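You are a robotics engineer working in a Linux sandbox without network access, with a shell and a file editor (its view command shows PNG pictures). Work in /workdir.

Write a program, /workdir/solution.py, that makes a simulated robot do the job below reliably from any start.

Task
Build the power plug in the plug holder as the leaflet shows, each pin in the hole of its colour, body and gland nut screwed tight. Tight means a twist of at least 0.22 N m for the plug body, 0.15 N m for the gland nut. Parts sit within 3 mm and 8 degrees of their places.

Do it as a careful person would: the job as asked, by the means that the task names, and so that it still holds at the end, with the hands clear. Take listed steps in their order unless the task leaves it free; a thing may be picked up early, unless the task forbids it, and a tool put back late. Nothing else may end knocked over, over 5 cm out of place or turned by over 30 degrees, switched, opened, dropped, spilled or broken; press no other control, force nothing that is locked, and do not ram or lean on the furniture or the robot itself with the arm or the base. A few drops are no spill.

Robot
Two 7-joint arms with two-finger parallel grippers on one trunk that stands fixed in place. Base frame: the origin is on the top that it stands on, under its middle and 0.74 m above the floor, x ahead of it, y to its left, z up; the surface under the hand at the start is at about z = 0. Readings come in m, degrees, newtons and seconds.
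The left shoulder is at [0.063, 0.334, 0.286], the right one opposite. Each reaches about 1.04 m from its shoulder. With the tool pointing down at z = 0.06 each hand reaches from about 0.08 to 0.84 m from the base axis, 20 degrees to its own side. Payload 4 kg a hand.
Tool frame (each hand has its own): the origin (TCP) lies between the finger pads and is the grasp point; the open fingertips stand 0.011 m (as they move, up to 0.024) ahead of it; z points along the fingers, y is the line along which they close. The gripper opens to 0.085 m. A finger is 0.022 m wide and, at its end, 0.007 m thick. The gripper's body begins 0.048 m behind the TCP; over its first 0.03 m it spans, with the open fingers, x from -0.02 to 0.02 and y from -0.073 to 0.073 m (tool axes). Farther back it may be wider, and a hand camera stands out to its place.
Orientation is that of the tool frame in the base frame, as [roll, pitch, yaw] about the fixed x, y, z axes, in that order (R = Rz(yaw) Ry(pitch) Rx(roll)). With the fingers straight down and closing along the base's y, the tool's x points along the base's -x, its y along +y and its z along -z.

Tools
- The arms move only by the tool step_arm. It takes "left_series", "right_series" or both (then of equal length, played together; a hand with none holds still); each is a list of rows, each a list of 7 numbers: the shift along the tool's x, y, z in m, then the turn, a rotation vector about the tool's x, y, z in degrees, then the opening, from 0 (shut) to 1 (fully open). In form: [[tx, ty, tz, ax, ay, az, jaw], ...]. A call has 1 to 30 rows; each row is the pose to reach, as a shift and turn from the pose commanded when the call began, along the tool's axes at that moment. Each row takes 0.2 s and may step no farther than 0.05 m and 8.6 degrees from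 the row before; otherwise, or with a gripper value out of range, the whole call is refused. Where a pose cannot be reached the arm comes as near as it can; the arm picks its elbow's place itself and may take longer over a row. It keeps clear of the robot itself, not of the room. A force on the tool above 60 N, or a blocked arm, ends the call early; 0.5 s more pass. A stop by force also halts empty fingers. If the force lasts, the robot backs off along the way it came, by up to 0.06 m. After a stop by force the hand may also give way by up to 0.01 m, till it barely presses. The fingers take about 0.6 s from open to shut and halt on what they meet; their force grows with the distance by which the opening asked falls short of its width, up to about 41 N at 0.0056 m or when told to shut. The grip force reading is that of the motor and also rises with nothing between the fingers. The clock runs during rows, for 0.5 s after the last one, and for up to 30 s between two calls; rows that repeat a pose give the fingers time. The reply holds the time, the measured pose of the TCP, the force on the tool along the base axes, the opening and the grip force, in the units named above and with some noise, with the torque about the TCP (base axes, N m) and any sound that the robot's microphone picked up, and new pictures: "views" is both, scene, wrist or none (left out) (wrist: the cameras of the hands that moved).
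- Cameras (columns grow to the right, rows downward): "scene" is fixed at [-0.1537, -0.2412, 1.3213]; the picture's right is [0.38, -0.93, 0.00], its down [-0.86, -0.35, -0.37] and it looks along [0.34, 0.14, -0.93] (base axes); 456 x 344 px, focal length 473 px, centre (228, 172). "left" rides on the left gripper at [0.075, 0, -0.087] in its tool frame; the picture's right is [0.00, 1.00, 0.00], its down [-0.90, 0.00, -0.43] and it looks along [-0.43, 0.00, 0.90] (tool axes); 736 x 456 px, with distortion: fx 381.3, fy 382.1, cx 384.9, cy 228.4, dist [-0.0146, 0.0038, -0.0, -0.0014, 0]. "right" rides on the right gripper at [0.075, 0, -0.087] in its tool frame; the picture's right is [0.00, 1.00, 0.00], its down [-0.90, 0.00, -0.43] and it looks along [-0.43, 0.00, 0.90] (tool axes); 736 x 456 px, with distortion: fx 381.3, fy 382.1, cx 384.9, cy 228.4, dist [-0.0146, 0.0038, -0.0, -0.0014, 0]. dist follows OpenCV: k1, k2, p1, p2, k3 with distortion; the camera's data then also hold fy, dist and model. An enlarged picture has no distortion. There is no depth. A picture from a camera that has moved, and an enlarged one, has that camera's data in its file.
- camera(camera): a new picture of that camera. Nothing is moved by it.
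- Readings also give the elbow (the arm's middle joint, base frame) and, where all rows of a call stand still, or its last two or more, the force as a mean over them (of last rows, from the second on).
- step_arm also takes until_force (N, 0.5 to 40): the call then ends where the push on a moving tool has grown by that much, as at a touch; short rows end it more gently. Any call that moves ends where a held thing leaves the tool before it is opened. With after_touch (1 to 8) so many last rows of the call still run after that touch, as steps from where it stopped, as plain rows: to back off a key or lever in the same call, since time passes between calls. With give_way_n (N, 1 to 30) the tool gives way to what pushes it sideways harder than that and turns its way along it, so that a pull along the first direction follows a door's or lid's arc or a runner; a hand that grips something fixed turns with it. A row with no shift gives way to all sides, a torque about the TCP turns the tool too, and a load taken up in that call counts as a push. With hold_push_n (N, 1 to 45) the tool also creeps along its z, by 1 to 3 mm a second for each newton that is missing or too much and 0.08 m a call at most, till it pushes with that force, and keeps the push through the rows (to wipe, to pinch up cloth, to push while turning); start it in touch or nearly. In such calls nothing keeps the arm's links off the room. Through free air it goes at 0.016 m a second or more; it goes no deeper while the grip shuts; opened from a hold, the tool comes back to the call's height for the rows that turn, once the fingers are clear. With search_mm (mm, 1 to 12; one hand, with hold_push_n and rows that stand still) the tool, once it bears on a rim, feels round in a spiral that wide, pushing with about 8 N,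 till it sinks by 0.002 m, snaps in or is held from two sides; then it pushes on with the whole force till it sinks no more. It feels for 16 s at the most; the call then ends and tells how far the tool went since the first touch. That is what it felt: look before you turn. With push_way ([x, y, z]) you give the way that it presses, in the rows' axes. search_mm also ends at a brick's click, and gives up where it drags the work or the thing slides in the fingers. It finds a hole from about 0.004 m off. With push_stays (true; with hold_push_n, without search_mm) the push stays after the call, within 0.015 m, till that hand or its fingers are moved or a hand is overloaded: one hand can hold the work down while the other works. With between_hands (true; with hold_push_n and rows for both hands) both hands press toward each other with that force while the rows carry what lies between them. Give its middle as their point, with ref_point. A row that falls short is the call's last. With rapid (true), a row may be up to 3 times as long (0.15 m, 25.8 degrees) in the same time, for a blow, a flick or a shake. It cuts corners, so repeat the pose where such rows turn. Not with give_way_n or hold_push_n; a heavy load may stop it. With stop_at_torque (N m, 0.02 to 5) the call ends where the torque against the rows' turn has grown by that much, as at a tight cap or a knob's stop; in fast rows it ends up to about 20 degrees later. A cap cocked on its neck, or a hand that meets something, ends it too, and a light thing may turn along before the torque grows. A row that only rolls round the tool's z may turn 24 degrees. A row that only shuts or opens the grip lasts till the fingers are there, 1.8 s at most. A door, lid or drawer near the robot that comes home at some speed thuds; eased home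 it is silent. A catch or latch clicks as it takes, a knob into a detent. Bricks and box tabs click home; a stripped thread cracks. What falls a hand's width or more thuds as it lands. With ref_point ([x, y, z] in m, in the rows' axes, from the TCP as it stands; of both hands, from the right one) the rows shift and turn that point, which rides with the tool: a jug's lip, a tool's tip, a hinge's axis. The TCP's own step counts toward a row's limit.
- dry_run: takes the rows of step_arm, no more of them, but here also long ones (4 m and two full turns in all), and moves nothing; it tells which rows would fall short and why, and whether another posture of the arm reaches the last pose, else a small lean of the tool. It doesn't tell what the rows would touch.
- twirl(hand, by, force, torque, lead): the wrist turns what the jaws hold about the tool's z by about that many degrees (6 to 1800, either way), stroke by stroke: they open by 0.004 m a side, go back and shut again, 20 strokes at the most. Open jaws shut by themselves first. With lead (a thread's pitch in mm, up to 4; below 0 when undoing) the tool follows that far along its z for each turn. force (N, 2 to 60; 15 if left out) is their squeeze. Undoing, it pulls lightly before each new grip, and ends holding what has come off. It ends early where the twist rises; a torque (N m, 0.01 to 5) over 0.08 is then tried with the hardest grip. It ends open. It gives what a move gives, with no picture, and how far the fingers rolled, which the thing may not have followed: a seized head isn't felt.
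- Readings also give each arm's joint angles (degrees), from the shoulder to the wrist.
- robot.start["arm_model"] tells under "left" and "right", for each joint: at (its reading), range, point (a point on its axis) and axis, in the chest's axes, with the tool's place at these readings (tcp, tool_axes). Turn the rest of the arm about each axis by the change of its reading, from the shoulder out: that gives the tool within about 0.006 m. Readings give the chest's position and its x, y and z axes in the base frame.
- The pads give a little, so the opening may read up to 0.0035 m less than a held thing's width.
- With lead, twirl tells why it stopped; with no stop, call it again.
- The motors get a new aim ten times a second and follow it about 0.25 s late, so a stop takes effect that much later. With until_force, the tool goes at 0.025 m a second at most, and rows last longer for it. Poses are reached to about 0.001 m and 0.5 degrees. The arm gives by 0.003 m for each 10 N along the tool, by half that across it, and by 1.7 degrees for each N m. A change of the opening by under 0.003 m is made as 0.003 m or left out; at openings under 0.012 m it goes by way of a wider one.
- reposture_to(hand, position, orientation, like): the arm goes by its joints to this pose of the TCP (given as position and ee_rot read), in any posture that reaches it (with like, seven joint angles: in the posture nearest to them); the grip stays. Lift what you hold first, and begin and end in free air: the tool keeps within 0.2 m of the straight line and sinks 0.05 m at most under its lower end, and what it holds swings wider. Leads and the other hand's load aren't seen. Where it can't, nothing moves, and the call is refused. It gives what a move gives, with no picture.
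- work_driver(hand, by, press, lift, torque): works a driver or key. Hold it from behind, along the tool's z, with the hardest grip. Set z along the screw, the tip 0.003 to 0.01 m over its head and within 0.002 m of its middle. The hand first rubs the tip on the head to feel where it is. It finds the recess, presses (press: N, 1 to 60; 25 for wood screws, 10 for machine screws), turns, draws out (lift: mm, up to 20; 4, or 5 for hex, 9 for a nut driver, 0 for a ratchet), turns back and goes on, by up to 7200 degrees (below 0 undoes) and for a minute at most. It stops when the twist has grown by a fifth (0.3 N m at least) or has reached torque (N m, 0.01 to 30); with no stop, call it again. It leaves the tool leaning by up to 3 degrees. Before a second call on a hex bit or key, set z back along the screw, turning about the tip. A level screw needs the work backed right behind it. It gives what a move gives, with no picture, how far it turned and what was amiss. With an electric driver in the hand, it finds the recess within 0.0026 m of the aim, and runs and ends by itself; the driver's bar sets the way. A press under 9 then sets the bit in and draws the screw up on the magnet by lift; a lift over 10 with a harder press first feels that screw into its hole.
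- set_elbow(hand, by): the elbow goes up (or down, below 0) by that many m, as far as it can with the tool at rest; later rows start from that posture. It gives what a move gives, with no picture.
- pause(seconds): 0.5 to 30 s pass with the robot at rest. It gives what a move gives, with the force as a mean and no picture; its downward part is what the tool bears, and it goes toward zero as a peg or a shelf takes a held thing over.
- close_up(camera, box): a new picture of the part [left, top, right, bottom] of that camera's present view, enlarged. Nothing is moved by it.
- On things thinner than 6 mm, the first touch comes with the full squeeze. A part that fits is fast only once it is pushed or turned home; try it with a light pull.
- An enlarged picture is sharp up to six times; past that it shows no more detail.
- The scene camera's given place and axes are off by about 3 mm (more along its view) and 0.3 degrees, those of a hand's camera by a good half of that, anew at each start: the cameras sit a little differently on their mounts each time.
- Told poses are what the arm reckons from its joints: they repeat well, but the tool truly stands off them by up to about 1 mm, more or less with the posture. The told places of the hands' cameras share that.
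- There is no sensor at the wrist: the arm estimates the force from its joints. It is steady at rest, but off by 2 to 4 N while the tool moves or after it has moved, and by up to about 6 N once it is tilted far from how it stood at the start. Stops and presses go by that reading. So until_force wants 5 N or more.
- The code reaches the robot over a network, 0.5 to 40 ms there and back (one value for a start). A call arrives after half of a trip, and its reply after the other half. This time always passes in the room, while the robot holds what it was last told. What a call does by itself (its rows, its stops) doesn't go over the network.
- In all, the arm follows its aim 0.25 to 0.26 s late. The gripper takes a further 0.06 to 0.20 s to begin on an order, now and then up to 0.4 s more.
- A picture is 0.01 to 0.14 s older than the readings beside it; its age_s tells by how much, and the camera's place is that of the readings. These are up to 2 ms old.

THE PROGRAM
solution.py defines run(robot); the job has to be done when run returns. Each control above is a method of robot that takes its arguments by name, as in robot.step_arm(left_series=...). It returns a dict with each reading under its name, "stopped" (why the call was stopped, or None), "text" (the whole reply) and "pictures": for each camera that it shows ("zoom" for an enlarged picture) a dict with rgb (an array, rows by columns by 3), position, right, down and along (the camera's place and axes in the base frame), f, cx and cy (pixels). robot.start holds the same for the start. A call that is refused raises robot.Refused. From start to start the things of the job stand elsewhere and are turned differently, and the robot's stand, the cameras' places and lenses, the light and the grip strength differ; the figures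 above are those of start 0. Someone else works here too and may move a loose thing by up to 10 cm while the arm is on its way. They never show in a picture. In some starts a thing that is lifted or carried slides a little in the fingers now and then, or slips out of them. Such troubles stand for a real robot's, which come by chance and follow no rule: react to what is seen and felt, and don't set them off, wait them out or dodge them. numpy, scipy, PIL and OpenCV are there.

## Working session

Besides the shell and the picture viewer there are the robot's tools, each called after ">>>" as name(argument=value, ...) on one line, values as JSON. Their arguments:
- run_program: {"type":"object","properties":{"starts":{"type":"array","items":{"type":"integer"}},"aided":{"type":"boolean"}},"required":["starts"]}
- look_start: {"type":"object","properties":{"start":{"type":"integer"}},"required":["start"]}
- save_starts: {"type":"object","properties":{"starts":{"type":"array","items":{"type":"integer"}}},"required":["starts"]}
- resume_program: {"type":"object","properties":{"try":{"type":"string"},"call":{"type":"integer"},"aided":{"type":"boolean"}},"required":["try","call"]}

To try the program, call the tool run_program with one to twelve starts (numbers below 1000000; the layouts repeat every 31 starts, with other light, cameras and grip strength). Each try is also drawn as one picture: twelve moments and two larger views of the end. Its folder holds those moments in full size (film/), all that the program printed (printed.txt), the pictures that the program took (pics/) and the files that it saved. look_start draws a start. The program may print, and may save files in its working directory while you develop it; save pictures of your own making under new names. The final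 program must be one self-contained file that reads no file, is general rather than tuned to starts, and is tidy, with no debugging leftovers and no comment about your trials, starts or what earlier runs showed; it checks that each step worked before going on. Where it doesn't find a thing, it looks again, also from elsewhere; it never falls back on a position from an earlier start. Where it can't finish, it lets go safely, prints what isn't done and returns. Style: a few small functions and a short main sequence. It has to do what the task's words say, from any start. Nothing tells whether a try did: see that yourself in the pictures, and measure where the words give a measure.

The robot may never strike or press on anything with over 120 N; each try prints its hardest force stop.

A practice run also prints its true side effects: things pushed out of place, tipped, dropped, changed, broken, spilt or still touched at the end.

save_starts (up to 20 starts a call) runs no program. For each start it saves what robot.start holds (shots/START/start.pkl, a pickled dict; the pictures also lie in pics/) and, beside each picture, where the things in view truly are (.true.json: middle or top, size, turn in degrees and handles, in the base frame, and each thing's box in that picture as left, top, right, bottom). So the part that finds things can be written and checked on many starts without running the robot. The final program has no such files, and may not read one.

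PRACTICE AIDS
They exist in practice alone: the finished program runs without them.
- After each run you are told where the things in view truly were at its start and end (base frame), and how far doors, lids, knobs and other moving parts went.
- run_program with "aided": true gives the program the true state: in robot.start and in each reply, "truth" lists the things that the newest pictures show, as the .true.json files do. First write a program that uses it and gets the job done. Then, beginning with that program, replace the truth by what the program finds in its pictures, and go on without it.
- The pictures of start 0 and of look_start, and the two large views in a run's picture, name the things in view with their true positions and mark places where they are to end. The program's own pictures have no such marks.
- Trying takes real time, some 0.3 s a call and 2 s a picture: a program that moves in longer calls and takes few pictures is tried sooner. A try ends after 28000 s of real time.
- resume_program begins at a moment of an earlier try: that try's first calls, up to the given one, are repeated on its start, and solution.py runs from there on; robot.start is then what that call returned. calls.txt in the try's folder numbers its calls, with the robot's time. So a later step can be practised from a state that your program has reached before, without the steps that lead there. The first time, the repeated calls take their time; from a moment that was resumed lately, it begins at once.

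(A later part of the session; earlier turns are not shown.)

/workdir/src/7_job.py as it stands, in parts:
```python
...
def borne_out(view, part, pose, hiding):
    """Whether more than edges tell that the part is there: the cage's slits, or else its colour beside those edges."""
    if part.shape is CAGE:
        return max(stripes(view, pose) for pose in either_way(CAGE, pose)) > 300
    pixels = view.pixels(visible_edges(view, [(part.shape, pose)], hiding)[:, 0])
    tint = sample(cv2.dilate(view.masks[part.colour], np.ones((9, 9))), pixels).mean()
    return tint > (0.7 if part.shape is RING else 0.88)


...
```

```bash
cd /workdir; cat src/4_room.py src/6_hand.py
```

```text
# ---------------------------------------------------------------- room to move

def corner_gap(a, b):
    """The distance from a corner, given those from its two sides; below zero inside."""
    return np.hypot(np.maximum(a, 0), np.maximum(b, 0)) + np.minimum(np.maximum(a, b), 0)


def block_gap(points, block):
    """The distance of the points from a block (half length, half width, rounding, bottom, top)."""
    length, width, rounding, bottom, top = block
    side = corner_gap(np.abs(points[..., 0]) - length, np.abs(points[..., 1]) - width) - rounding
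    return corner_gap(side, np.maximum(bottom - points[..., 2], points[..., 2] - top))


def ball_gap(balls, others):
    """The least distance between two sets of balls (x, y, z, radius)."""
    balls, others = balls[..., :, None, :], others[..., None, :, :]
    return (np.linalg.norm(balls[..., :3] - others[..., :3], axis=-1) - balls[..., 3] - others[..., 3]).min((-1, -2))


def carry_balls(poses, balls):
    centres = balls[:, :3] @ poses[..., :3, :3].swapaxes(-1, -2) + poses[..., None, :3, 3]
    return np.concatenate([centres, np.broadcast_to(balls[:, 3:], centres.shape[:-1] + (1,))], -1)


def rod(start, end, radius, count):
    return np.insert(np.linspace(start, end, count, axis=-2), 3, radius, axis=-1)


@dataclass(eq=False)
class Thing:
    name: str
    shape: Shape
    colour: str
    pose = None  # while it is not known
    mistaken = ()  # places where something else was taken for it

    centre = property(lambda self: carry(self.pose, (0, 0, self.shape.height / 2)))

    def gap(self, points):
        local = carry(inv(self.pose), points)
        return np.min([block_gap(local, block) for block in self.shape.blocks], 0)


class Bench:
    """What stands on the bench, as far as it has been seen."""
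    CELL = 0.01
    GRID = np.stack(np.meshgrid(np.arange(-0.5, 1, CELL), np.arange(-1.1, 1.1, CELL), 0.0, indexing="ij"), -1)[:, :, 0]
    MAST = [(np.eye(4), (0, 0, 0.052, 0, 0.05)), (np.eye(4), (0, 0, 0.035, 0, 0.1)),
            (frame((-0.02, 0, 0)), (0.093, 0.028, 0, 0.085, 0.11)), (frame((-0.12, 0, 0)), (0.04, 0.09, 0.06, 0.8, 1.1)),
            (lift(0.1) @ turn("y", -10.5) @ frame((-0.3, 0, 0)), (0.3, 0, 0.026, 0, 0.75))]  # no arm reaches round its back
    SLOPE = ((0, 0.04), (2, 0.07), (4, 0.11), (7, 0.28))  # how high the leaning leaflet may be, so many cells behind its foot

    def __init__(self, things):
        self.things, self.feet = things, [np.zeros(3)]
        self.floor = 0.15  # nothing is known at first, so the arms stay high
        self.seen = self.mat = np.zeros(self.GRID.shape[:2], bool)
        self.pallor = np.zeros(self.mat.shape)
        self.fence_off(self.GRID[..., 0] > 0.4, -0.45, 0.5)

    def note(self, view):
        """Add what the view shows of the mat. The bench is the stretch of mat in front of the robot."""
        pixels = view.pixels(self.GRID)
        self.seen = self.seen | (view.shows(pixels) & (sample(view.masks["mat"], pixels) > 0.9))
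        self.pallor += view.shows(pixels) * sample(view.masks["light"] - view.masks["yellow"], pixels)
        patches = label(binary_opening(self.seen))[0]
        front = patches[np.linalg.norm(self.GRID - [0.2, 0, 0], axis=-1) < 0.25]
        self.mat = binary_fill_holes(self.seen & binary_dilation(patches == np.bincount(front[front > 0], minlength=1).argmax()))

    def chart(self):
        """Fence off what is not mat, now that all things on it are known."""
        across, self.floor = self.GRID[..., 1][self.mat], 0
        self.fence_off(~binary_fill_holes(self.mat | self.covered()) & (self.GRID[..., 0] > 0.3), across.min(initial=0), across.max(initial=0))

    def fence_off(self, stock, right, left):
        """Keep the arms from the stock's cells and all behind them, from the next bench, and from the shelf at the left."""
        x, y, stock = self.GRID[..., 0], self.GRID[..., 1], np.logical_or.accumulate(stock)
        behind = [np.pad(stock, ((cells, 0), (0, 0)))[:len(stock)] for cells in range(19)]
        white = np.sum(self.pallor * (stock & ~behind[4] & (x > 0.32)), 0) > 0
        leaflet = binary_opening(white, iterations=15)
        zones = [(behind[cells], top) for cells, top in self.SLOPE]
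        zones += [(stock & ~leaflet | (y < right - 0.05), 0.16), (behind[18] | (x > 0.05) & ((y < right - 0.25) | (y > left)), 2.0)]
        self.fences = [(self.CELL * (distance_transform_edt(~cells) - distance_transform_edt(cells)), top) for cells, top in zones]

    def cells(self, points):
        cell = np.round((points[..., :2] - self.GRID[0, 0, :2]) / self.CELL).astype(int)
        return tuple(np.moveaxis(np.clip(cell, 0, np.array(self.mat.shape) - 1), -1, 0))

    def others(self, ignore):
        return [thing for thing in self.things if thing.pose is not None and thing not in ignore]

    def covered(self, ignore=()):
        """The cells on which things stand, or the robot itself."""
        gaps = [thing.gap(self.GRID + [0, 0, thing.centre[2]]) for thing in self.others(ignore)]
        return np.min(gaps + [np.linalg.norm(self.GRID - foot, axis=-1) - 0.06 for foot in self.feet], 0) < 0.012

    def room(self, points, ignore):
        """How far the mat is free round each point, but for the things to ignore."""
        return self.CELL * distance_transform_edt(self.mat & ~self.covered(ignore))[self.cells(points)]

    def detour(self, line, part):
        """The shifts that bend a line so that the part is carried round other things rather than over them."""
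        share, pulls = np.linspace(0, 1, len(line))[:, None], np.array(list(itertools.product(np.arange(-3, 4) / 10, repeat=4)))[:, None]
        shifts = 3 * share * (1 - share) * (pulls[..., :2] * (1 - share) + pulls[..., 2:] * share)
        tolls = 1 + 20 * np.exp(-self.room(line + shifts, [part]) / 0.03)
        return shifts[np.sum(tolls * np.linalg.norm(np.gradient(line + shifts, axis=1), axis=2), 1).argmin()]

    def gap(self, balls, ignore=()):
        """The distance of each ball from whatever stands about, but for the things to ignore."""
        points, cells = balls[..., :3], self.cells(balls)
        gaps = np.min([corner_gap(fence[cells], points[..., 2] - top) for fence, top in self.fences], 0)
        for pose, block in self.MAST:
            gaps = np.minimum(gaps, block_gap(carry(inv(pose), points), block))
        low = points[..., 2] - balls[..., 3] < 0.24
        near = gaps[low]
        for thing in self.others(ignore):
            near = np.minimum(near, thing.gap(points[low]))
        gaps[low] = near
        return np.minimum(gaps, points[..., 2] - self.floor) - balls[..., 3]


class Arm:
    """An arm's joints, from the robot's own model."""
    MARGINS = np.radians([4, 4, 4, 2, 4, 3, 8])

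    def __init__(self, model, chest):
        self.at = np.radians(model["at"])
        self.low, self.high = np.radians(model["range"]).T + [self.MARGINS, -self.MARGINS]
        self.low[5] = np.radians(25)  # the wrist stays bent the same way
        self.points = np.array(model["point"]) + chest
        self.axes = np.array(model["axis"]) / np.linalg.norm(model["axis"], axis=1)[:, None]
        self.tool = frame(np.array(model["tcp"]) + chest, Rotation.from_matrix(np.array(model["tool_axes"]).T).as_matrix())
        self.base = self.points[0] * [1, 1, 0]
        self.column = np.vstack([rod(self.base + [0, 0, 0.02], self.base + [0, 0, 0.22], 0.05, 9),
                                 [*self.base[:2], self.points[1, 2], 0.068], [*(self.base + [-0.05, 0, 0.03]), 0.045]])
        low, high = self.low.copy(), self.high.copy()
        low[1:3], high[2] = np.radians([-40, -25]), np.radians(25)
        self.stock = np.random.default_rng(0).uniform(low, high, (30000, 7))
        self.index = KDTree(self.traits(self.forward(self.stock)[2]))

    @staticmethod
    def traits(tools):
        return np.hstack([tools[:, :3, 3] - 0.31 * tools[:, :3, 2], 0.15 * tools[:, :3, 2], 0.08 * tools[:, :3, 0]])

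    def forward(self, postures):
        """The joints' places and axes, and the tool's pose, for each posture."""
        spin, shift = np.tile(np.eye(3), (len(postures), 1, 1)), np.zeros((len(postures), 3))
        points, axes = [], []
        for point, axis, angles in zip(self.points, self.axes, (postures - self.at).T[..., None, None]):
            points.append(spin @ point + shift)
            axes.append(spin @ axis)
            cross = np.cross(np.eye(3), axis)
            spin = spin @ (np.eye(3) + np.sin(angles) * cross + (1 - np.cos(angles)) * (cross @ cross))
            shift = points[-1] - spin @ point
        tools = np.tile(np.eye(4), (len(postures), 1, 1))
        tools[:, :3, :3], tools[:, :3, 3] = spin @ self.tool[:3, :3], spin @ self.tool[:3, 3] + shift
        return np.stack(points, 1), np.stack(axes, 1), tools

    def guesses(self, goals, count):
        """Postures with the elbow up that bring the tool near each goal."""
        return self.stock[self.index.query(self.traits(goals), count)[1]].reshape(-1, 7)

    def solve(self, goals, postures):
        """The postures near the given ones that reach the goals, and which of them do."""
        postures, left = postures.copy(), np.arange(len(goals))
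        for _ in range(25):
            points, axes, tools = self.forward(postures[left])
            spins = Rotation.from_matrix(goals[left, :3, :3] @ tools[:, :3, :3].swapaxes(1, 2)).as_rotvec()
            miss = np.hstack([goals[left, :3, 3] - tools[:, :3, 3], 0.3 * spins])
            gain = np.concatenate([np.cross(axes, tools[:, None, :3, 3] - points), 0.3 * axes], 2)
            step = (gain @ np.linalg.solve(gain.swapaxes(1, 2) @ gain + 1e-4 * np.eye(6), miss[..., None]))[..., 0]
            step /= np.maximum(1, np.abs(step).max(1, keepdims=True) / 0.4)
            postures[left] = np.clip(postures[left] + step, self.low, self.high)
            left = left[np.linalg.norm(miss, axis=1) > 5e-4]
            if not len(left):
                break
        return postures, ~np.isin(np.arange(len(goals)), left)

    def links(self, postures):
        """Balls that cover the upper arm, the forearm and the wrist; and the tool's poses."""
        points, _, tools = self.forward(postures)
        return (rod(points[:, 1], points[:, 3], 0.06, 9), rod(points[:, 3], points[:, 5], 0.055, 8)[:, 1:],
                rod(points[:, 5], tools[:, :3, 3] - 0.15 * tools[:, :3, 2], 0.048, 6)[:, 1:], tools)


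# ---------------------------------------------------------------- a hand

@dataclass
class Way:
    """Tool poses in a straight run, the last of which a hand can travel to in the given posture."""
    hand: "Hand"
    poses: np.ndarray
    posture: np.ndarray
    cost: float


class Hand:
    CAMERA = frame((0.075, 0, -0.0873)) @ turn("zy", [90, -25.47])
    PARKED = np.radians([48, -27, -43, 49, 72, 108, -31])  # drawn back above its own base

    def __init__(self, robot, side, bench):
        self.robot, self.side, self.bench, self.reply = robot, side, bench, robot.start
        self.arm = Arm(robot.start["arm_model"][side], np.array(robot.start["chest position"]))
        bench.feet.append(self.arm.base)
        self.lens = Camera(robot.start["pictures"][side], np.eye(4))
        self.aim, self.jaw = self.pose, Fingers.OPEN
        self.mount, self.mount_score = self.CAMERA, 0.3
        self.other = self.way = self.held = self.grasp = None
        self.parked = self.still = False
        self.barred, self.unreached = [], []  # tool poses and postures that are not to be planned again
        self.trail = [self.PARKED]  # the postures by which it came here
        self.chance = np.random.default_rng(0)

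    pose = property(lambda self: frame(self.reading("position")) @ turn("xyz", self.reading("ee_rot")))
    posture = property(lambda self: np.radians(self.reading("joint angles")))
    opening = property(lambda self: self.reading("opening"))
    fingers = property(lambda self: [(Fingers(self.opening), self.pose)])

    def reading(self, name):
        return self.reply[f"{self.side}_{name}"]

    def astray(self):
        return np.linalg.norm((self.pose - self.aim)[:3, 3])

    # ------------------------------------------------------------ clearance

    def balls(self, posture):
        """Balls that cover the whole arm."""
        *links, tools = self.arm.links(posture[None])
        return np.vstack([self.arm.column, *(link[0] for link in links), carry_balls(tools[0], Fingers(0.085).balls()[-16:])])

    def gaps(self, postures, balls, other, ignore=()):
        """The arm's distances from the other arm, from itself and from the room; and the tool's from the room."""
        upper, fore, wrist, tools = self.arm.links(postures)
        tool, arm = carry_balls(tools, balls), np.concatenate([upper[:, 2:], fore, wrist], 1)
        front = np.concatenate([wrist, tool], 1)
        own = np.minimum(ball_gap(front, self.arm.column), ball_gap(front[:, 2:], upper))
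        apart = ball_gap(np.concatenate([arm, tool], 1), other) - 0.02
        return np.c_[apart, own, self.bench.gap(arm)], self.bench.gap(tool, ignore)

    def ways(self, runs, openings, ignore=()):
        """The best way along each run of tool poses, or None where the arm can't follow it or has no room."""
        runs, ways = np.asarray(runs), [None] * len(runs)
        if not ways:
            return ways
        if len(runs) > 300:
            return self.ways(runs[:300], openings, ignore) + self.ways(runs[300:], openings, ignore)
        balls = np.vstack([Fingers(opening).balls() for opening in openings])
        roomy = self.bench.gap(carry_balls(runs, balls), ignore).min((1, 2)) > 0
        for pose in self.barred:
            roomy &= np.abs(runs[:, 0] - pose).max((1, 2)) > 0.05
        which = np.repeat(np.flatnonzero(roomy), 5)
        if not len(which):
            return ways
        postures, costs = self.arm.guesses(runs[roomy, 0], 5), np.zeros(len(which))
        other = self.other.balls(self.PARKED)
        for step in range(runs.shape[1]):
            postures, good = self.arm.solve(runs[which, step], postures)
            arm, tool = self.gaps(postures, balls, other, ignore)
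            tight = np.c_[arm, tool + np.where(balls[:, 3] < 0.01, 0.01, 0)].min(1)
            slack = np.minimum(postures - self.arm.low, self.arm.high - postures).min(1)
            costs = np.maximum(costs, 2 * np.maximum(1 - tight / 0.02, 0) + np.maximum(1 - slack / 0.15, 0))
            for posture in self.unreached:
                good &= np.abs(postures - posture)[:, :4].max(1) > 0.3
            good &= (arm[:, 0] > -0.012) & (arm[:, 1:].min(1) > 0.002)
            which, postures, costs = which[good], postures[good], costs[good]
            if not len(which):
                return ways
        costs += 0.5 * np.abs(postures[:, 2]) + 0.04 * np.abs(postures - self.posture).sum(1)
        for best in np.argsort(-costs):
            ways[which[best]] = Way(self, runs[which[best]], postures[best], costs[best])
        return ways

    def loaded(self):
        """Balls that cover the hand and what it holds, in the tool frame."""
        load = carry(inv(self.grasp), self.held.shape.hull[::3]) if self.held else np.zeros((0, 3))
        return np.vstack([Fingers(self.opening).balls(), np.insert(load, 3, 0.003, axis=1)])

    def clearances(self, postures):
        return np.hstack(self.gaps(postures, self.loaded(), self.other.balls(self.other.posture), [self.held]))

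    def keeps_clear(self, postures, margin):
        """Whether all of the arm keeps the margin on the path, or near its ends only gains room."""
        gaps = self.clearances(postures)
        leaving, arriving = np.maximum.accumulate(gaps), np.maximum.accumulate(gaps[::-1])[::-1]
        return (gaps > np.minimum(margin, np.minimum(leaving, arriving) - 0.003)).all()

    def glide(self, way):
        """Tool poses that lead to the way over whatever stands between; a held part stays as low as it can. Or None."""
        postures, balls = np.linspace(self.posture, way.posture, 41), self.loaded()
        tools = self.arm.forward(postures)[2]
        tools[[0, -1]] = self.aim, way.poses[-1]
        detour = self.bench.detour(tools[:, :2, 3], self.held) if self.held else 0
        for bend, margin in itertools.product((1, 0.5, 0) if self.held else [0], (0.02, 0.006)):
            path = tools.copy()
            path[:, :2, 3] += bend * detour
            run = np.cumsum([0, *np.linalg.norm(np.diff(path[:, :2, 3], axis=0), axis=1)])
            heights, left = path[:, 2, 3], np.arange(len(path))
            heights[1:-1] = 0 if self.held else np.linspace(*heights[[0, -1]], len(path))[1:-1]
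            while len(left) and heights.max() < 0.6:
                left = left[self.bench.gap(carry_balls(path[left], balls), [self.held]).min(1) < margin]
                heights[left] += 0.008
            heights[:] = np.max(heights - 1.2 * np.abs(run - run[:, None]), 1)
            solved, good = self.arm.solve(path, postures)
            if not len(left) and good.all() and np.abs(np.diff(solved, axis=0)).max() < 0.5 and self.keeps_clear(solved, 0.005):
                return [*path, way.poses[-1]]
        return None

    def route(self, goal):
        """Postures that lead clear of everything from here to the goal."""
        ends = np.array([self.posture, goal])
        raised = [self.arm.solve(lift(height) @ self.arm.forward(ends)[2], ends)[0] for height in (0.06, 0.14, 0.25)]
        straight = np.linspace(*ends, 21)
        tightest = straight[self.clearances(straight).min(1).argmin()]
        middles = np.vstack([straight[::10], 3 * [tightest], np.c_[ends[:, 0], 2 * [self.PARKED[1:]]]])
        scatter = middles + np.linspace(0.1, 0.7, 40)[:, None, None] * self.chance.normal(size=(40, *middles.shape))
        vias = np.clip(np.vstack([*raised, *scatter]), self.arm.low + 0.1, self.arm.high - 0.1)
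        vias = vias[self.arm.forward(vias)[2][:, 2, 3] > 0.16]
        room = self.clearances(vias).min(1)
        for margin in (0.025, 0.008, 0):
            nodes = np.vstack([ends, self.trail[-8:], vias[room > margin + 0.01]])
            chain = shortest_chain(nodes * [3, 3, 2, 2, 1, 1, 0.5], lambda leg: self.keeps_clear(between(*nodes[leg], 0.04), margin))
            if chain:
                return nodes[chain]
        self.unreached.append(goal)
        raise Trouble(f"no clear route for the {self.side} arm")

    # ------------------------------------------------------------ moving

    def call(self, tool, **arguments):
        try:
            self.reply = getattr(self.robot, tool)(**arguments)
        except self.robot.Refused as refusal:
            raise Refusal(f"{tool} was refused: {refusal}") from None
        stopped, self.still = self.reply["stopped"], tool == "pause"
        if stopped:
            self.aim = self.pose
        if self.held and not self.held.fills(self.opening):
            part, self.held = self.held, None
            part.slip((self.pose @ inv(self.grasp))[:3, 3])
            raise Trouble(f"the {part.name} slipped out of the fingers")
        return stopped

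    def step(self, poses, **options):
        rows = [[*change[:3, 3], *rotvec(change), self.jaw / Fingers.OPEN] for change in inv(self.aim) @ poses]
        self.aim = poses[-1]
        return self.call("step_arm", views="none", **{f"{self.side}_series": rows}, **options)

    def move(self, *goals, step=0.04, rest=0, **options):
        """Go straight from goal to goal, and rest for so many rows. Tells whether the tool got there."""
        poses = np.array([*paced(np.array([self.aim, *goals]), step), *rest * goals[-1:]])
        for leg in np.array_split(poses, 1 + len(poses) // 23):
            if self.step(leg, **options) or self.astray() > 0.008:
                self.aim = self.pose
                return False
        return True

    def feel_in(self, width):
        """Feel round so many mm wide, bearing down lightly, till the held part sinks into its place."""
        self.step(np.array(2 * [self.aim]), hold_push_n=10, search_mm=width, push_way=(-self.aim[2, :3]).tolist())
        self.aim = self.pose

    def grip(self, opening):
        if self.jaw != min(opening, Fingers.OPEN):
            self.jaw = min(opening, Fingers.OPEN)
            self.move(self.aim, rest=1)

    def let_go(self, opening):
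        self.held = None
        self.grip(opening)

    def repose(self, posture, tool):
        """Go to the tool pose by the joints, or else along the path that the tool would take. Tells whether it got there."""
        angles = Rotation.from_matrix(tool[:3, :3]).as_euler("xyz", degrees=True)
        try:
            stopped = self.call("reposture_to", hand=self.side, position=tool[:3, 3].tolist(), orientation=angles.tolist(),
                                like=np.degrees(posture).tolist())
        except Refusal:
            return self.move(*self.arm.forward(between(self.posture, posture, 0.05))[2][1:-1], tool, step=0.025)
        self.aim = self.pose if stopped else tool
        return not stopped

    def follow(self, corners, goal=None):
        """Go through the postures, in stages so short that the tool keeps to that path."""
        stages = np.vstack([np.linspace(a, b, 2 + int(np.abs(b - a)[:6].max() / 0.9))[1:] for a, b in itertools.pairwise(corners)])
        tools = self.arm.forward(stages)[2]
        self.trail.extend(corners)
        if goal is not None:
            tools[-1] = goal
        if not all(map(self.repose, stages, tools)):
            raise Trouble(f"the {self.side} arm was stopped on its way")

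    def park(self):
        if not self.parked:
            self.follow(self.route(self.PARKED))
            self.parked = True

    def travel(self, way, opening=Fingers.OPEN):
        """Go to the outer end of the way. A way that can't be reached is not planned again."""
        self.other.park()
        if not self.held:
            self.grip(opening)
        path = None if self.parked else self.glide(way)
        self.parked, self.way = False, way
        try:
            if not (path and self.move(*path, step=0.025 if self.held else 0.045)):
                self.follow(self.route(way.posture), way.poses[-1])
        except Trouble:
            self.barred.append(way.poses[0])
            raise

    # ------------------------------------------------------------ looking

    def camera(self, tool):
        return self.lens.but(pose=tool @ self.mount)

    def settle(self):
        """Come to rest, and reckon from the measured pose if the aim has strayed from it."""
        if not self.still:
            self.call("pause", seconds=0.5)
        if self.astray() > 0.0015:
            self.aim = self.pose

    def glance(self):
        """The whole picture of the hand's camera. With the fingers open, it also tells how the camera sits."""
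        self.settle()
        view = View(self.robot.camera(camera=self.side)["pictures"][self.side], self.CAMERA)
        if self.opening > Fingers.OPEN - 0.001:
            score, motion = fit(view, [(Bare(Fingers(Fingers.OPEN)), np.eye(4))], view.pose, [1.5, 1.5, 2, 0.12, 0.12, 0.12])
            if score > self.mount_score:
                self.mount, self.mount_score = inv(motion) @ self.CAMERA, score
        return view.but(pose=self.pose @ self.mount)

    def look(self, shape, pose, margin=0.008):
        """An enlarged picture of a shape."""
        self.settle()
        camera = self.camera(self.pose)
        pixels, margin = camera.pixels(carry(pose, shape.hull)), 1000 * margin / camera.pixel_size(pose[:3, 3])
        corner = np.clip(pixels.min(0) - margin, 0, camera.size - 40)
        box = np.r_[corner, np.clip(pixels.max(0) + margin, corner + 40, camera.size)].astype(int).tolist()
        return View(self.robot.close_up(camera=self.side, box=box)["pictures"]["zoom"], camera.pose)
```

```bash
cd /workdir; cat src/5_finding.py; cat dev/hook.py; cat dev/drop.py dev/drop2.py dev/res.sh
```

```text
# ---------------------------------------------------------------- finding things on the mat

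def silhouette(camera, shape, pose):
    mask = np.zeros(camera.size[::-1], np.uint8)
    for hull in shape.hulls:
        corners = np.clip(camera.pixels(carry(pose, hull)), -3000, 3000)
        cv2.fillConvexPoly(mask, cv2.convexHull(np.int32(16 * corners)), 1, shift=4)
    return mask


def match(view, thing, pose, reach=3, grain=1):
    """How well the thing's colour gives way to the mat at its silhouette, and the pose within reach where it does best.

    Reach and grain are in mm. The score is 1 at best, 0 where the place is hidden, and below 0 where there is only mat."""
    points = carry(pose, thing.shape.hull)
    pixels, middle, reach = view.pixels(points), points.mean(0), reach // grain
    scale = view.pixel_size(middle) / grain
    if scale <= 0 or not view.shows(pixels).any() or np.ptp(pixels) * scale > 2000:
        return 0.0, pose
    size = np.int32(scale * np.ptp(pixels, axis=0)) + 14
    crop = np.array([[scale, 0, 7 - scale * pixels[:, 0].min()], [0, scale, 7 - scale * pixels[:, 1].min()], [0, 0, 1]])
    inside = silhouette(view.but(lens=crop @ view.lens, size=size), thing.shape, pose)
    depth = cv2.distanceTransform(inside, cv2.DIST_L2, 3) - cv2.distanceTransform(1 - inside, cv2.DIST_L2, 3)
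    rim, surround = (depth > 1.2) & (depth < 3), (depth < -1.5) & (depth > -5)
    colour, mat = (cv2.warpAffine(view.masks[name], crop[:2] + [0, 0, reach], size + 2 * reach) for name in (thing.colour, "mat"))
    filled, free, empty = (cv2.matchTemplate(mask, np.float32(band / band.sum()), cv2.TM_CCORR)
                           for mask, band in ((colour, rim), (mat, surround), (mat * (1 - colour), rim)))
    _, score, _, shift = cv2.minMaxLoc(filled * free - 0.7 * empty)
    return score, frame(view.at_height(view.pixels(middle) + (np.array(shift) - reach) / scale, middle[2]) - middle) @ pose


def patches(view, thing, others, bench):
    """The middle, and the doubt about it (mm), of each patch of the thing's colour that the others don't explain.

    A patch that runs into what stands round the mat is also cut off at the mat's edge."""
    mask = np.uint8(view.masks[thing.colour])
    for other in others:
        mask[binary_dilation(silhouette(view, other.shape, other.pose), iterations=2)] = 0
    off_mat, size = Bench.CELL * distance_transform_edt(~bench.mat), 1000 * np.ptp(thing.shape.hull, axis=0).max()
    inland = binary_erosion(bench.mat)[bench.cells(view.at_height(np.indices(view.size).T, 0))]
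    boxes = np.vstack([cv2.connectedComponentsWithStats(some)[2][1:] for some in (mask, mask * inland)])
    for left, top, width, height, area in np.unique(boxes, axis=0):
        middle = view.at_height([left + width / 2, top + height / 2], 0.015)
        scale = view.pixel_size(middle)
        extent = scale * max(width, height)
        if 0.3 * size < extent < 2.5 * size + 30 and area * scale ** 2 > 4 * size and off_mat[bench.cells(middle)] < 0.07:
            yield middle * [1, 1, 0], int(min(10 + abs(extent - size) / 2, 70))


def laid(shape):
    """The pose of a shape that lies on its side, along x."""
    return lift(shape.radius) @ turn("y", 90) @ lift(-shape.height / 2)


def flipped(shape, pose):
    return pose @ lift(shape.height) @ turn("x", 180)


def rests(shape):
    """The poses in which a shape can rest on the mat at the origin."""
    spins = [turn("z", angle) for angle in range(0, 360, 15)]
    if shape in (HOLDER, RACK):
        return spins[:12]
    if shape.flat:
        return spins[:1]
    return [spins[0], flipped(shape, spins[0])] * (not isinstance(shape, Pin)) + [spin @ laid(shape) for spin in spins]


def either_way(shape, pose):
    return [pose] if shape.flat else [pose, flipped(shape, pose)]


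def tumbles(thing):
    """The poses in which a fallen thing may lie at its place on the mat: any way up, and propped up on any side."""
    shape, poses = thing.shape, either_way(thing.shape, thing.pose)
    propped = [turn("zxz", [-yaw, 15, yaw]) @ pose for yaw in range(0, 360, 60) for pose in poses]
    for pose in rests(shape) + propped:
        x, y, _ = thing.centre - carry(pose, (0, 0, shape.height / 2))
        poses.append(frame((x, y, -carry(pose, shape.hull)[:, 2].min())) @ pose)
    return poses


def perches(shape, point):
    """The poses in which a fallen shape may have come to rest on the point, or in a hollow there, at any slant."""
    poses = []
    for slant in np.radians(range(0, 91 if shape.flat else 181, 22)):
        for yaw in np.linspace(0, 360, round(1 + 15 * np.sin(slant)), endpoint=False):
            pose = turn("yz", [np.degrees(slant), yaw]) @ lift(-shape.height / 2)
            height = -carry(pose, shape.hull)[:, 2].min() * (1 - np.sin(slant) / 2)
            poses.append(frame(point) @ lift(height - 0.008) @ pose)
    return poses


def find(thing, views, bench, least):
    """The pose in which the thing shows best in one view and is not missing in another, or None."""
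    found = [(least, None)]
    others = bench.others([thing])
    for view in views:
        for middle, reach in patches(view, thing, others, bench):
            guesses = [match(view, thing, frame(middle) @ rest, reach, grain=2) for rest in rests(thing.shape)]
            for score, pose in (guesses[0], best(guesses)):
                pivot = frame(carry(pose, (0, 0, thing.shape.height / 2)))
                free = isinstance(thing.shape, Pin) or all(other.gap(pivot[:3, 3]) > 0.004 for other in others)
                free &= all(np.linalg.norm(pivot[:2, 3] - foot[:2]) > 0.05 for foot in bench.feet)
                if score > 0.15 and free and all(np.linalg.norm(pivot[:3, 3] - miss) > 0.015 for miss in thing.mistaken):
                    pose = best(match(view, thing, nudge([0, 0, 0, 0, 0, angle], pivot) @ pose, 6) for angle in np.arange(-4, 5) / 30)[1]
                    scores = [match(other, thing, pose)[0] for other in views]
                    found.append((max(scores) + min(0, *scores) + 0.04 * (tilt(pose) < 45) - 0.15 * (tilt(pose) > 135), pose))
    return best(found)[1]


# ======== development hooks
import time as _time, traceback as _tb, pickle as _pk
np.set_printoptions(suppress=True, linewidth=220, precision=2)
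_LOG = open("log.txt", "w"); _S = dict(t=0, n=0, calls=0, tag="", truth={}, depth=0)
def _log(*a): _LOG.write(f"{_S['t']:6.1f} #{_S['calls']:<3} " + " ".join(str(x) for x in a) + "\n"); _LOG.flush()
def _six(p): return np.r_[p[:3, 3] * 1000, rotvec(p)].round(1)
_print = print
def print(*a): _log("PRINT", *a); _print(*a)
class _Spy:
    def __init__(s, r): s.r = r; s.start = r.start; s.Refused = r.Refused; _S["o"] = r.start
    def __getattr__(s, name):
        def f(**k):
            try: o = getattr(s.r, name)(**k)
            except s.r.Refused as e:
                h = k.get("hand")
                if name == "reposture_to": _log("REFUSED", h, "from", _S["o"][h + "_joint angles"], _S["o"][h + "_position"], "to", np.round(k["like"]).tolist(), np.round(k["position"], 3).tolist(), "other", np.round(_S["o"][{"left": "right", "right": "left"}[h] + "_joint angles"]).tolist())
                raise
            if "left_position" in o: _S["o"] = o
            _S["calls"] += 1; _S["t"] = o.get("time", _S["t"])
            tr = o.get("truth") or []
            for t in (tr["things"] if isinstance(tr, dict) else tr): _S["truth"][t["name"]] = t
            h = k.get("hand") or ("left" if "left_series" in k else "right")
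            if o.get("stopped") or name == "twirl": _log("  ", name, "STOP", (o["stopped"] or "").replace("the force on the tool changed by as much as was asked", "until_force").split("; the commanded")[0][:110], np.array(o[h + "_ft_force"]), "z", o[h + "_position"][2], [l for l in o["text"].split("\n") if "rolled" in l or "strokes" in l])
            for l in o.get("text", "").split("\n"):
                if l.startswith("sound"): _log("  ", l)
            return o
        return f
def _true(name):
    key = name.replace(" pin", " contact pin")
    t = [t for n, t in _S["truth"].items() if n.endswith(key)]
    return f"true {np.array(t[0]['centre']) * 1000} yaw {wrap(t[0]['yaw'] - 90):.0f} tilt {t[0]['tilt']}" if t else ""
_fit = fit
def fit(view, pieces, pivot, spread, hiding=()):
    score, motion = _fit(view, pieces, pivot, spread, hiding)
    _S.setdefault("fits", []).append((score, view, [(s, motion @ p) for s, p in pieces], hiding, _six(inv(pivot) @ motion @ pivot)))
    return score, motion
def _draw(name):
    fits = _S.pop("fits", []); out = []
    for view in {id(f[1]): f[1] for f in fits}.values():
        mine = [f for f in fits if f[1] is view]; f = max(mine, key=lambda f: f[0])
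        im = view.rgb[:, :, ::-1].copy()
        for u in view.pixels(visible_edges(view, f[2], f[3]).mean(1)): cv2.circle(im, tuple(np.int32(u * 8)), 6, (255, 255, 0), -1, cv2.LINE_AA, 3)
        _S["n"] += 1; cv2.imwrite(f"o{_S['n']:03d}_{name.replace(' ', '_')}.jpg", im[::-1, ::-1], [1, 85])
        out.append(f"o{_S['n']} {[round(float(m[0]), 2) for m in mine]} {f[4]}")
    return " | ".join(out)
def _wrap(cls, name, tell):
    old = getattr(cls, name)
    def new(self, *a, **k):
        t0 = _time.process_time()
        try: r = old(self, *a, **k)
        except Trouble as e:
            _log(name, "TROUBLE", e, _draw(name)); raise
        _log(name, *tell(self, r, *a), f"[{_time.process_time() - t0:.1f}s]"); return r
    setattr(cls, name, new)
def _way(w): return f"{w.hand.side} lean {lean_of(w.poses[0]):.0f} yaw {np.degrees(np.arctan2(w.poses[0][1,1], w.poses[0][0,1])) - 90:.0f} cost {w.cost:.2f} at {w.poses[0][:3,3]*1000}"
_wrap(Job, "search", lambda j, r, things, *a: [len(r), *(f"{t.name} {(t.centre*1000).round()} tilt {tilt(t.pose):.0f};" if t.pose is not None else t.name + " NONE" for t in things), _true(things[0].name) if things else "", _draw("glance")[:0], [(h.mount[:3,3]*1000-[75,0,-87.3]).round(1).tolist() for h in j.hands]])
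_wrap(Job, "read_rack", lambda j, r: [_draw("rack"), [(p.name[:5], round(p.pose[1, 3] * 1000)) for p in j.parts if p.is_pin]])
_wrap(Job, "plan", lambda j, w, p: [p.name, w and _way(w)])
_wrap(Job, "sight", lambda j, r, h, p, *a: [p.name, r, _draw("sight_" + p.name), (p.centre * 1000).round(1), f"yaw {heading(p.pose):.1f} tilt {tilt(p.pose):.0f}", _true(p.name)])
_wrap(Job, "sight_held", lambda j, r, h, p: [p.name, _draw("held_" + p.name), _way(h.way), h.opening])
_wrap(Job, "sight_stack", lambda j, r, *a: [_draw("stack")])
def _absent(j, p, r):
    if not r or p is j.parts[-1] or (p.thread and not p.tight): return ""
    n = j.parts[j.parts.index(p) + 1]; f = _S["fits"][-1]; keep = list(_S["fits"])
    sc = measure(f[1], n.shape, [n.place], [1, 1, 3, 1, 1, 0.01], list(f[3]) + [(p.shape, p.pose)])[0]; _S["fits"] = keep
    def tint(q, pose, hid):
        if q.shape is CAGE: return max(stripes(f[1], x) for x in either_way(CAGE, pose))
        px = f[1].pixels(visible_edges(f[1], [(q.shape, pose)], hid)[:, 0]); m = cv2.dilate(f[1].masks[q.colour], np.ones((9, 9)))
        return sample(m, px).mean() if len(px) else -1
    return f"tint {tint(p, p.pose, f[3]):.2f} absent {n.name[:5]} {sc:.2f} tint {tint(n, n.place, list(f[3]) + [(p.shape, p.pose)]):.2f}"
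_wrap(Job, "check", lambda j, r, p, *a: [p.name, r, _absent(j, p, r), _draw("check_" + p.name), _six(inv(p.place) @ p.pose), _true(p.name)])
_wrap(Job, "press_home", lambda j, r, p: [r, _draw("press")[:0], _say(next(h for h in j.hands if not h.parked), "ring") if _S["truth"] else ""])
_wrap(Job, "draw", lambda j, r, p: [p.name, "from", (p.last_seen * 1000).round(), _way(next(h for h in j.hands if not h.parked).way)])
for _n in ("insert", "set_down", "unhook", "screw"): _wrap(Job, _n, lambda j, r, *a, _n=_n: [_draw(_n)])
_let_go = Hand.let_go
def _lg(h, o): _log("   let_go", h.held.name, "part at", _six(inv(h.held.place) @ h.pose @ inv(h.grasp)), np.array(h.reading("ft_force"))); _let_go(h, o)
Hand.let_go = _lg
_travel = Hand.travel
def _tv(h, way, *a):
    t0, c0 = _S["t"], _S.get("follows", 0)
    try: _travel(h, way, *a)
    finally: _log("   travel", h.side, "JOINTS" if _S.get("follows", 0) > c0 else "glide", h.held.name if h.held else "", f"{_S['t'] - t0:.1f}s", np.degrees(h.posture).round(), "off", np.degrees(h.posture - way.posture).round()[[0, 2, 4, 6]])
Hand.travel = _tv
_route = Hand.route
def _rt(h, goal):
    if goal is not h.PARKED: _S["follows"] = _S.get("follows", 0) + 1
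    return _route(h, goal)
Hand.route = _rt
_move = Hand.move
def _mv(h, *g, **k):
    r = _move(h, *g, **k)
    if not r and not h.reply["stopped"]: _log("SHORT", _six(inv(g[-1]) @ h.pose), h.reply["text"][:200].replace("\n", " "))
    return r
Hand.move = _mv
_feel = Hand.feel_in
def _fl(h, w):
    p = h.pose; _feel(h, w); _log("   FEEL", (h.pose - p)[:3, 3] * 1000, [l for l in h.reply["text"].split("\n") if not l.startswith(("left_", "right_", "time", "chest"))][:3])
Hand.feel_in = _fl
_run = run
def run(robot):
    try: _run(_Spy(robot))
    except Exception: _log(_tb.format_exc()); raise
    _log("END", _time.process_time())
import os as _os
def _dump(job):
    _os.makedirs("st", exist_ok=True)
    keep = lambda o, names: {n: getattr(o, n) for n in names if hasattr(o, n)}
    _pk.dump(dict(things={t.name: keep(t, ("pose", "last_seen", "fell", "upset", "verified", "on_plug", "tight")) for t in job.bench.things}, stack=[t.name for t in job.stack],
                  bench=keep(job.bench, ("floor", "seen", "mat", "pallor")),
                  hands=[{**keep(h, ("aim", "jaw", "mount", "mount_score", "parked", "grasp")), "held": h.held and h.held.name} for h in job.hands],
                  start={k: v for k, v in job.hands[0].robot.start.items() if k in ("arm_model", "chest position")},
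                  pictures={s: {**p, "rgb": np.zeros(p["rgb"].shape[:2], bool)[:, :, None]} for s, p in job.hands[0].robot.start["pictures"].items()}),
             _gz.open(f"st/{_S['calls']}.pkl", "wb"))
import gzip as _gz
def _before(name):
    old = getattr(Job, name)
    def new(self, *a, **k):
        _dump(self); _log("STATE", name, *[x.name for x in a if hasattr(x, "name")]); return old(self, *a, **k)
    setattr(Job, name, new)
for _n in ("build_in", "unhook", "find_again", "draw", "inspect"): _before(_n)
def _restore(robot, path):
    d = _pk.load(_gz.open("/workdir/runs/" + path)); spy = _Spy(robot); spy.start = {**robot.start, **d["start"], "pictures": d["pictures"]}
    job = Job(spy); by = {t.name: t for t in job.bench.things}
    for n, v in d["things"].items(): vars(by[n]).update(v)
    job.stack = [by[n] for n in d["stack"]]; vars(job.bench).update(d["bench"]); job.bench.chart()
    for h, v in zip(job.hands, d["hands"]): vars(h).update(v); h.held = by.get(v["held"])
    return job, by
def _say(hand, *names):
    hand.robot.camera(camera=hand.side)
    return " | ".join(n + " " + _true(n)[5:] for n in names)

# ======== practice only: let go of a part in mid-carry, to exercise the recovery
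_D = dict(plan=None, carried=0)
_step0 = Hand.step
def _step(h, poses, **o):
    if _D["plan"] is None:
        rng = np.random.default_rng(int(abs(sum(h.robot.start["right_joint angles"])) * 1000) + int(h.robot.start["pictures"]["scene"]["rgb"].sum()) + SEED)
        _D["plan"] = {t.name: rng.uniform(0.04, 0.26) for t in h.bench.things if rng.random() < (P_PIN if "pin" in t.name else P_OTHER)}
    if not h.held: _D["carried"] = 0
    elif not o and h.held.name in _D["plan"]:
        run_ = _D["carried"] + np.cumsum(np.linalg.norm(np.diff(np.array([h.aim, *poses])[:, :3, 3], axis=0), axis=1)); _D["carried"] = run_[-1]
        k = int(np.searchsorted(run_, _D["plan"][h.held.name]))
        if k < len(poses):
            del _D["plan"][h.held.name]; poses = poses[:k + 2]; part = h.held
            rows = [[*c[:3, 3], *rotvec(c), min(1, (part.width + 0.012) / 0.085) if i >= k - 1 else 0] for i, c in enumerate(inv(h.aim) @ poses)]
            h.aim = poses[-1]; _log("DROP", part.name, (poses[k][:3, 3] * 1000).round())
            h.robot.step_arm(views="none", **{f"{h.side}_series": rows}); h.robot.pause(seconds=2)
            return h.call("pause", seconds=0.5)
    return _step0(h, poses, **o)
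Hand.step = _step
_bi = Job.build_in
def _bi2(j, part):
    try: _bi(j, part)
    except Trouble:
        _log("LOST", part.name, _true(part.name))
        if not part.is_pin: raise
        for h in j.hands:
            if h.held: j.set_down(h, part)
Job.build_in = _bi2
def print(*a): _log("PRINT", *a)

# ======== practice only: let go of a part over the plug, to exercise the recovery
_D2 = dict(plan=None)
_ins0 = Job.insert
def _ins(j, h, part):
    if _D2["plan"] is None:
        rng = np.random.default_rng(int(h.robot.start["pictures"]["scene"]["rgb"].sum()) + SEED)
        _D2["plan"] = {t.name: (rng.uniform(0.003, 0.028), rng.uniform(0, 360)) for t in j.parts if rng.random() < (Q_PIN if t.is_pin else Q_OTHER)}
    if part.name not in _D2["plan"]: return _ins0(j, h, part)
    r, a = _D2["plan"].pop(part.name)
    h.move(frame(carry(turn("z", a), (r, 0, 0))) @ h.way.poses[1], step=0.02)
    _log("DROP", part.name, f"{1000 * r:.0f} mm off the plug")
    h.robot.step_arm(views="none", **{f"{h.side}_series": 3 * [[0, 0, 0, 0, 0, 0, min(1, (part.width + 0.012) / 0.085)]]}); h.robot.pause(seconds=2)
    h.call("pause", seconds=0.5)
Job.insert = _ins
# usage: res.sh run call [last part]
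cd /workdir; cat > dev/x_res.py <<F

def run(robot):
    job, by = _restore(robot, "$1/st/$2.pkl")
    try:
        for part in job.parts[len(job.stack) - 1:]:
            $4
            job.build_in(part)
            if part.name == "$3": break
    except Trouble as t: print("Not done", t)
    job.withdraw(); _log("END")
F
sh dev/build.sh dev/hook.py dev/x_res.py
```

```bash
cd /workdir; sed -i 's/for pose in either_way(CAGE, pose)) > 300/for pose in either_way(CAGE, pose)) > 680/' src/7_job.py; grep -n "> 680" src/7_job.py; sh dev/build.sh dev/hook.py; cat dev/t23.py; python3 dev/s2.py 062 | head -80
```

```text
145:        return max(stripes(view, pose) for pose in either_way(CAGE, pose)) > 680
from t21 import *
def cases(names):
    for d in sorted(glob.glob('/workdir/runs/0[456][0-9]_start*')):
        if not os.path.exists(d + '/log.txt') or not os.path.exists(d + '/calls.txt'): continue
        L = open(d + '/log.txt').read().split('\n'); zs = sorted(glob.glob(d + '/pics/*zoom.png'), key=lambda f: int(os.path.basename(f).split('_')[0]))
        C = [int(l.split()[0]) for l in open(d + '/calls.txt') if 'close_up' in l]
        if len(C) != len(zs) or not any('read_rack' in l for l in L): continue
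        for l in L:
            m = re.search(r'#(\d+) +sight (\w+) (True|False) o(\d+) \[([^\]]*)\] .* \[([^\[]*)\] yaw (\S+) tilt (\S+) true \[([^\]]*)\] yaw (\S+) tilt (\S+)', l)
            if m and m[2] in names and m[5].count(',') > 6 and int(m[1]) in C:
                yield d[14:], m[2], zs[C.index(int(m[1]))], np.array([*map(float, m[9].split())]) / 1000, float(m[10]), float(m[11]), m[3], float(m[8]), float(m[7])
class H:
    fingers = []
    def look(s, *a, **k): return s.v
if __name__ == "__main__":
    job, by = restore('060_start93', 146); job.rack.pose = frame((2, 2, 0)); job.stack = job.stack[:1]; job.holder.pose = frame((3, 3, 0)); h = H(); ims = []
    import full; m0 = full.measure; last = []
    def m1(*a): r = m0(*a); last.append(r[0]); return r
    full.measure = m1; seen = set()
    for run, name, f, c, yaw, tl, ok, otilt, oyaw in cases(sys.argv[1:]):
        h.v = v = zoom(f); p = by[name]
        if not v.shows(v.pixels(c), 60): continue
        key = (run, name, tuple(c), tuple((v.eye * 20).round()))
        if key in seen: continue
        seen.add(key)
        p.pose, p.fell = frame(c * [1, 1, 0] + [0.002, -0.002, 0]), True
        r = job.sight(h, p, True); err = np.linalg.norm(p.centre - c) * 1000
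        bad = not r or abs(tilt(p.pose) - tl) > 10 and name != 'retainer' or err > 7 or tl < 5 and p.spins == 1 and abs(wrap(heading(p.pose) - yaw)) > 5
        print("BAD" if bad else "   ", run, name, r, f"{last[-1]:.2f} err {err:.1f} tilt {tilt(p.pose):.0f}/{tl:.0f} old {ok} {otilt:.0f} yaw {heading(p.pose):.0f}/{yaw:.0f} axis {np.degrees(np.arctan2(p.pose[1,2], p.pose[0,2])):.0f}", flush=True)
== runs/062_start104
   shell .... SLIP #57 S1<394 222 28 t89> ... SLIP #76 SLIP #76 S1<387 263 32 t0> ... put ck+
   carrier .... DROP carrier 18 mm #126 ck? S8<174 167 89 t0> ... S1 draw S8 xxx S12 xxx S12x ck- ... put ck+
   brown pin .. DROP brown pin 16 mm #425 ck-<69 178 5 t86> ... S1 draw S1 ... put ... put ck+
   retainer .... DROP retainer 14 mm #614 ck? S11<197 187 111 t0> xxx S11 xxx S10 xxx S11 xxx S12x ck- ... put ck+
   ring ... SLIP #972 S1<284 71 4 t0> ... put ck-<191 176 81 t15> unhook ck-<189 175 70 t12> unhook ck+
   body ... DROP body 20 mm #1057 ck? S1<386 348 30 t90> ... put ... SLIP #1105 S1<324 95 30 t90> ... put ck+ ck+
   grommet ... SLIP #1222 S1<109 158 13 t0> ... put ck+
== runs/062_start105
   shell ... DROP shell 23 mm #64 ck? S1<151 63 28 t89> ... put .... put ck+
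   carrier .... DROP carrier 9 mm #147 ck? S9<189 -28 83 t37> .. S1 x S8 .. x S8 .. x draw S8 x .. draw S8 x . x .. miss S9 xxx S9 xxx S12 xx . x S12 xx . x S12 xxx S12 xxx S12x ck- x .... miss .... put ck+
   body ... SLIP #1187 S1<274 -243 30 t90> ... DROP body 23 mm #1208 ck? S12<-87 17 29 t108> xxx S12 xxx S11 xxx S12x ck? S12 xxx S12 xxx S11 xxx S12x draw S11 xx . S1 x S10 xxx S11 xx . x S12 xxx S12x ck? S12 xxx S12 xxx S11 xxx S12x draw S11 xxx S11 xxx S12 xxx S12x ck? S12 x ... [-87.  17.  29.] yaw - FAIL  the body could not be built in.
== runs/062_start106
   carrier ... DROP carrier 23 mm #81 ck? S9<225 57 89 t0> . x . x S9 . x . x S9 . x . x S9 xx . S1 . xxx S11 xx . draw S11 . x . draw S12 xxx S9 . x . x S9 . x . x S9 . x . x S10 . x . x S9 . x . x S10 . x . x S10 . x . x S10 . x . x S11 xxx S11 . x . x S12 . x . x S9 . x . FAIL  ... [225.  57.  89.] ya FAIL  the carrier could not be built in.
== runs/062_start107
   carrier .... DROP carrier 13 mm #83 ck-<287 74 83 t45> ..... put ck+
   brown pin .. DROP brown pin 10 mm #165 ck-<255 207 5 t86> .. S1 draw S1 ... put ... SLIP #231 xxx S1<411 175 5 t86> ... put ... put ck+
   grey pin .. DROP grey pin 22 mm #331 ck? S2<218 6 12 t100> .. S1 draw S2<219 8 12 t99> ... draw S1<223 18 11 t98> ... draw S1<161 81 5 t87> ... put ck+
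   retainer .... DROP retainer 3 mm #494 ck-<292 77 111 t0> ... put ck+
   body ... put ... DROP body 8 mm #610 ck+ ck+
   cage ... DROP cage 12 mm #665 ck+
   grommet ... SLIP #688 S1<288 -38 13 t0> .. x S1<336 -88 13 t0> ... put ck-<291 74 141 t0> ... miss ..... miss .................................................. miss ... x S12<291 73 141 t5> S2 S12x ck- ... put ck-<290 75 141 t5> ................... FAIL 2013.8 #1168 LOST gromm ... [290.  75. 141.] ya FAIL  the grommet could not be built in.
== runs/062_start108
   shell .... DROP shell 12 mm #60 ck? S12x<233 220 54 t64> ck? S12x ck? S12x ck? S12x ck? S12x ck- ..... put .... put ck+
   carrier .... SLIP #469 S1<192 645 15 t0> .... DROP carrier 12 mm #495 ck? S7<237 225 82 t45> ... S1 draw S8 xxx S8 . x . draw S11 .. x . x . x . x ..... x S11 S11 x . x draw S12x ck- x ......... miss .... put .... put ck+
   black pin .. DROP black pin 8 mm #1087 ck? S6<263 204 66 t18> S7 xxx S6 x .. S1 draw S7 xxx S9 ... draw S7 S7 S11 x . xx S8 S6 S9 S7 S11 x . x draw S8 .. draw S5 xxx S5 . xx draw S11 xxx S7 xx . draw S6 .. draw S5 .. draw S7 xx . draw S6 xxx S7 . xx FAIL 4444.9 #2056 LOST black pin true [263. 204.  66.] 
   ring ... DROP ring 15 mm #2164 ck? S11<227 227 91 t55> xxx S12 xxx S12 xxx S12x ck? S11 xxx S12 xxx S12 xxx S12x draw S11 xxx S12 xxx S12 xxx S12x ck? S11 xxx S12 xxx S12 xxx S12x draw S11 xxx S12 xxx S12 xxx S12x ck? S11 xxx S12 xxx S12 xxx S12x draw S11 xxx S12 xxx S12 xxx ... [227. 227.  91.] yaw 1 FAIL  the ring could not be built in.
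== runs/062_start109
   shell .... DROP shell 9 mm #54 ck? S12x<281 80 54 t59> ck? S12x ck? S12x ck- ..... put .... put ck+
   blue pin .. DROP blue pin 17 mm #459 ck? S1<187 181 5 t86> ... put ck+
   retainer .... DROP retainer 17 mm #520 ck? S12x<279 85 111 t0> ck- .... put ck+
   nut ... DROP nut 3 mm #808 ck+ ck+
== runs/062_start110
   shell .... DROP shell 10 mm #54 ck? S12x<288 66 53 t49> ck- x .... put .... put ck+
   carrier .... DROP carrier 11 mm #208 ck-<292 76 85 t40> ............... x S9 . x .. x S12 xxx S10 xxx S9 . x .. x S12x ck? S12 xxx S12x draw S10 . x .. x S12 x .. S1 draw S9 ... x S12x ck? S12x draw S7 . x ... miss S9 ... draw S10 xxx S12x ck- x .... put xx . x S1<419 74 15 t0> .... put ck+
   ring ... DROP ring 24 mm #1519 S11<295 51 84 t70> xxx S12 xxx S12x ck? S11 xxx S12 xxx S12x draw S11 xxx S12 xxx S12 xxx S12x ck? S11 xxx S12 xxx S12x draw S11 xxx S12 xxx S12x ck? S11 xxx S12 xxx S12x draw S11 xxx S12 xxx S12 xxx S12x ck? S11 xxx S12 xxx S12x draw S11 xxx S ... [295.  51.  84.] yaw - FAIL  the ring could not be built in.
== runs/062_start111
   shell ... x S1<210 391 32 t0> .... DROP shell 11 mm #82 ck? S12x<241 110 66 t0> ck- ... put ck+
   grey pin .. DROP grey pin 25 mm #296 ck-<237 -6 5 t86> .. S1 draw S1 ... put ... put ck+
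   retainer .... DROP retainer 23 mm #412 ck? S1<131 154 6 t0> ... put ck+
   grommet ... DROP grommet 8 mm #617 ck-<235 117 165 t0> ... put ck+
== runs/062_start112
   shell .... DROP shell 23 mm #56 ck? S11<207 42 50 t28> x .... put ck+
   blue pin .. DROP blue pin 26 mm #287 ck? S1<102 22 5 t86> . S1 draw S1<136 26 5 t87> . draw S1<133 25 5 t87> ... put ... put ck+
   retainer ... x S1<178 257 6 t0> .... DROP retainer 27 mm #421 ck? S1<362 80 6 t0> .... put ck+
   cage ... DROP cage 14 mm #614 ck+
   grommet ... DROP grommet 24 mm #638 ck? S2<486 494 13 t82> .. S1 draw S1<479 495 13 t82> . draw S1<476 495 13 t82> .. draw S1<469 494 13 t82> .. draw S1<431 472 13 t82> .... SLIP #782 SLIP #782 S1<347 181 13 t180> .... put .... put ck-<241 25 141 t0> ... put ck-<240 25 141 t2>  ... [240.  25. 141.] ya FAIL  the grommet could not be built in.
== runs/062_start113
   shell ... x S1<145 164 32 t0> .... DROP shell 5 mm #74 ck? S12x<246 116 56 t56> ck? S12x ck? S12x ck? S12x ck? S12x ck? S12x ck? FAIL  964.7 #468 LOST shell true [246. 116.  56.] yaw 1 FAIL  the shell doesn't show on the plug.
```

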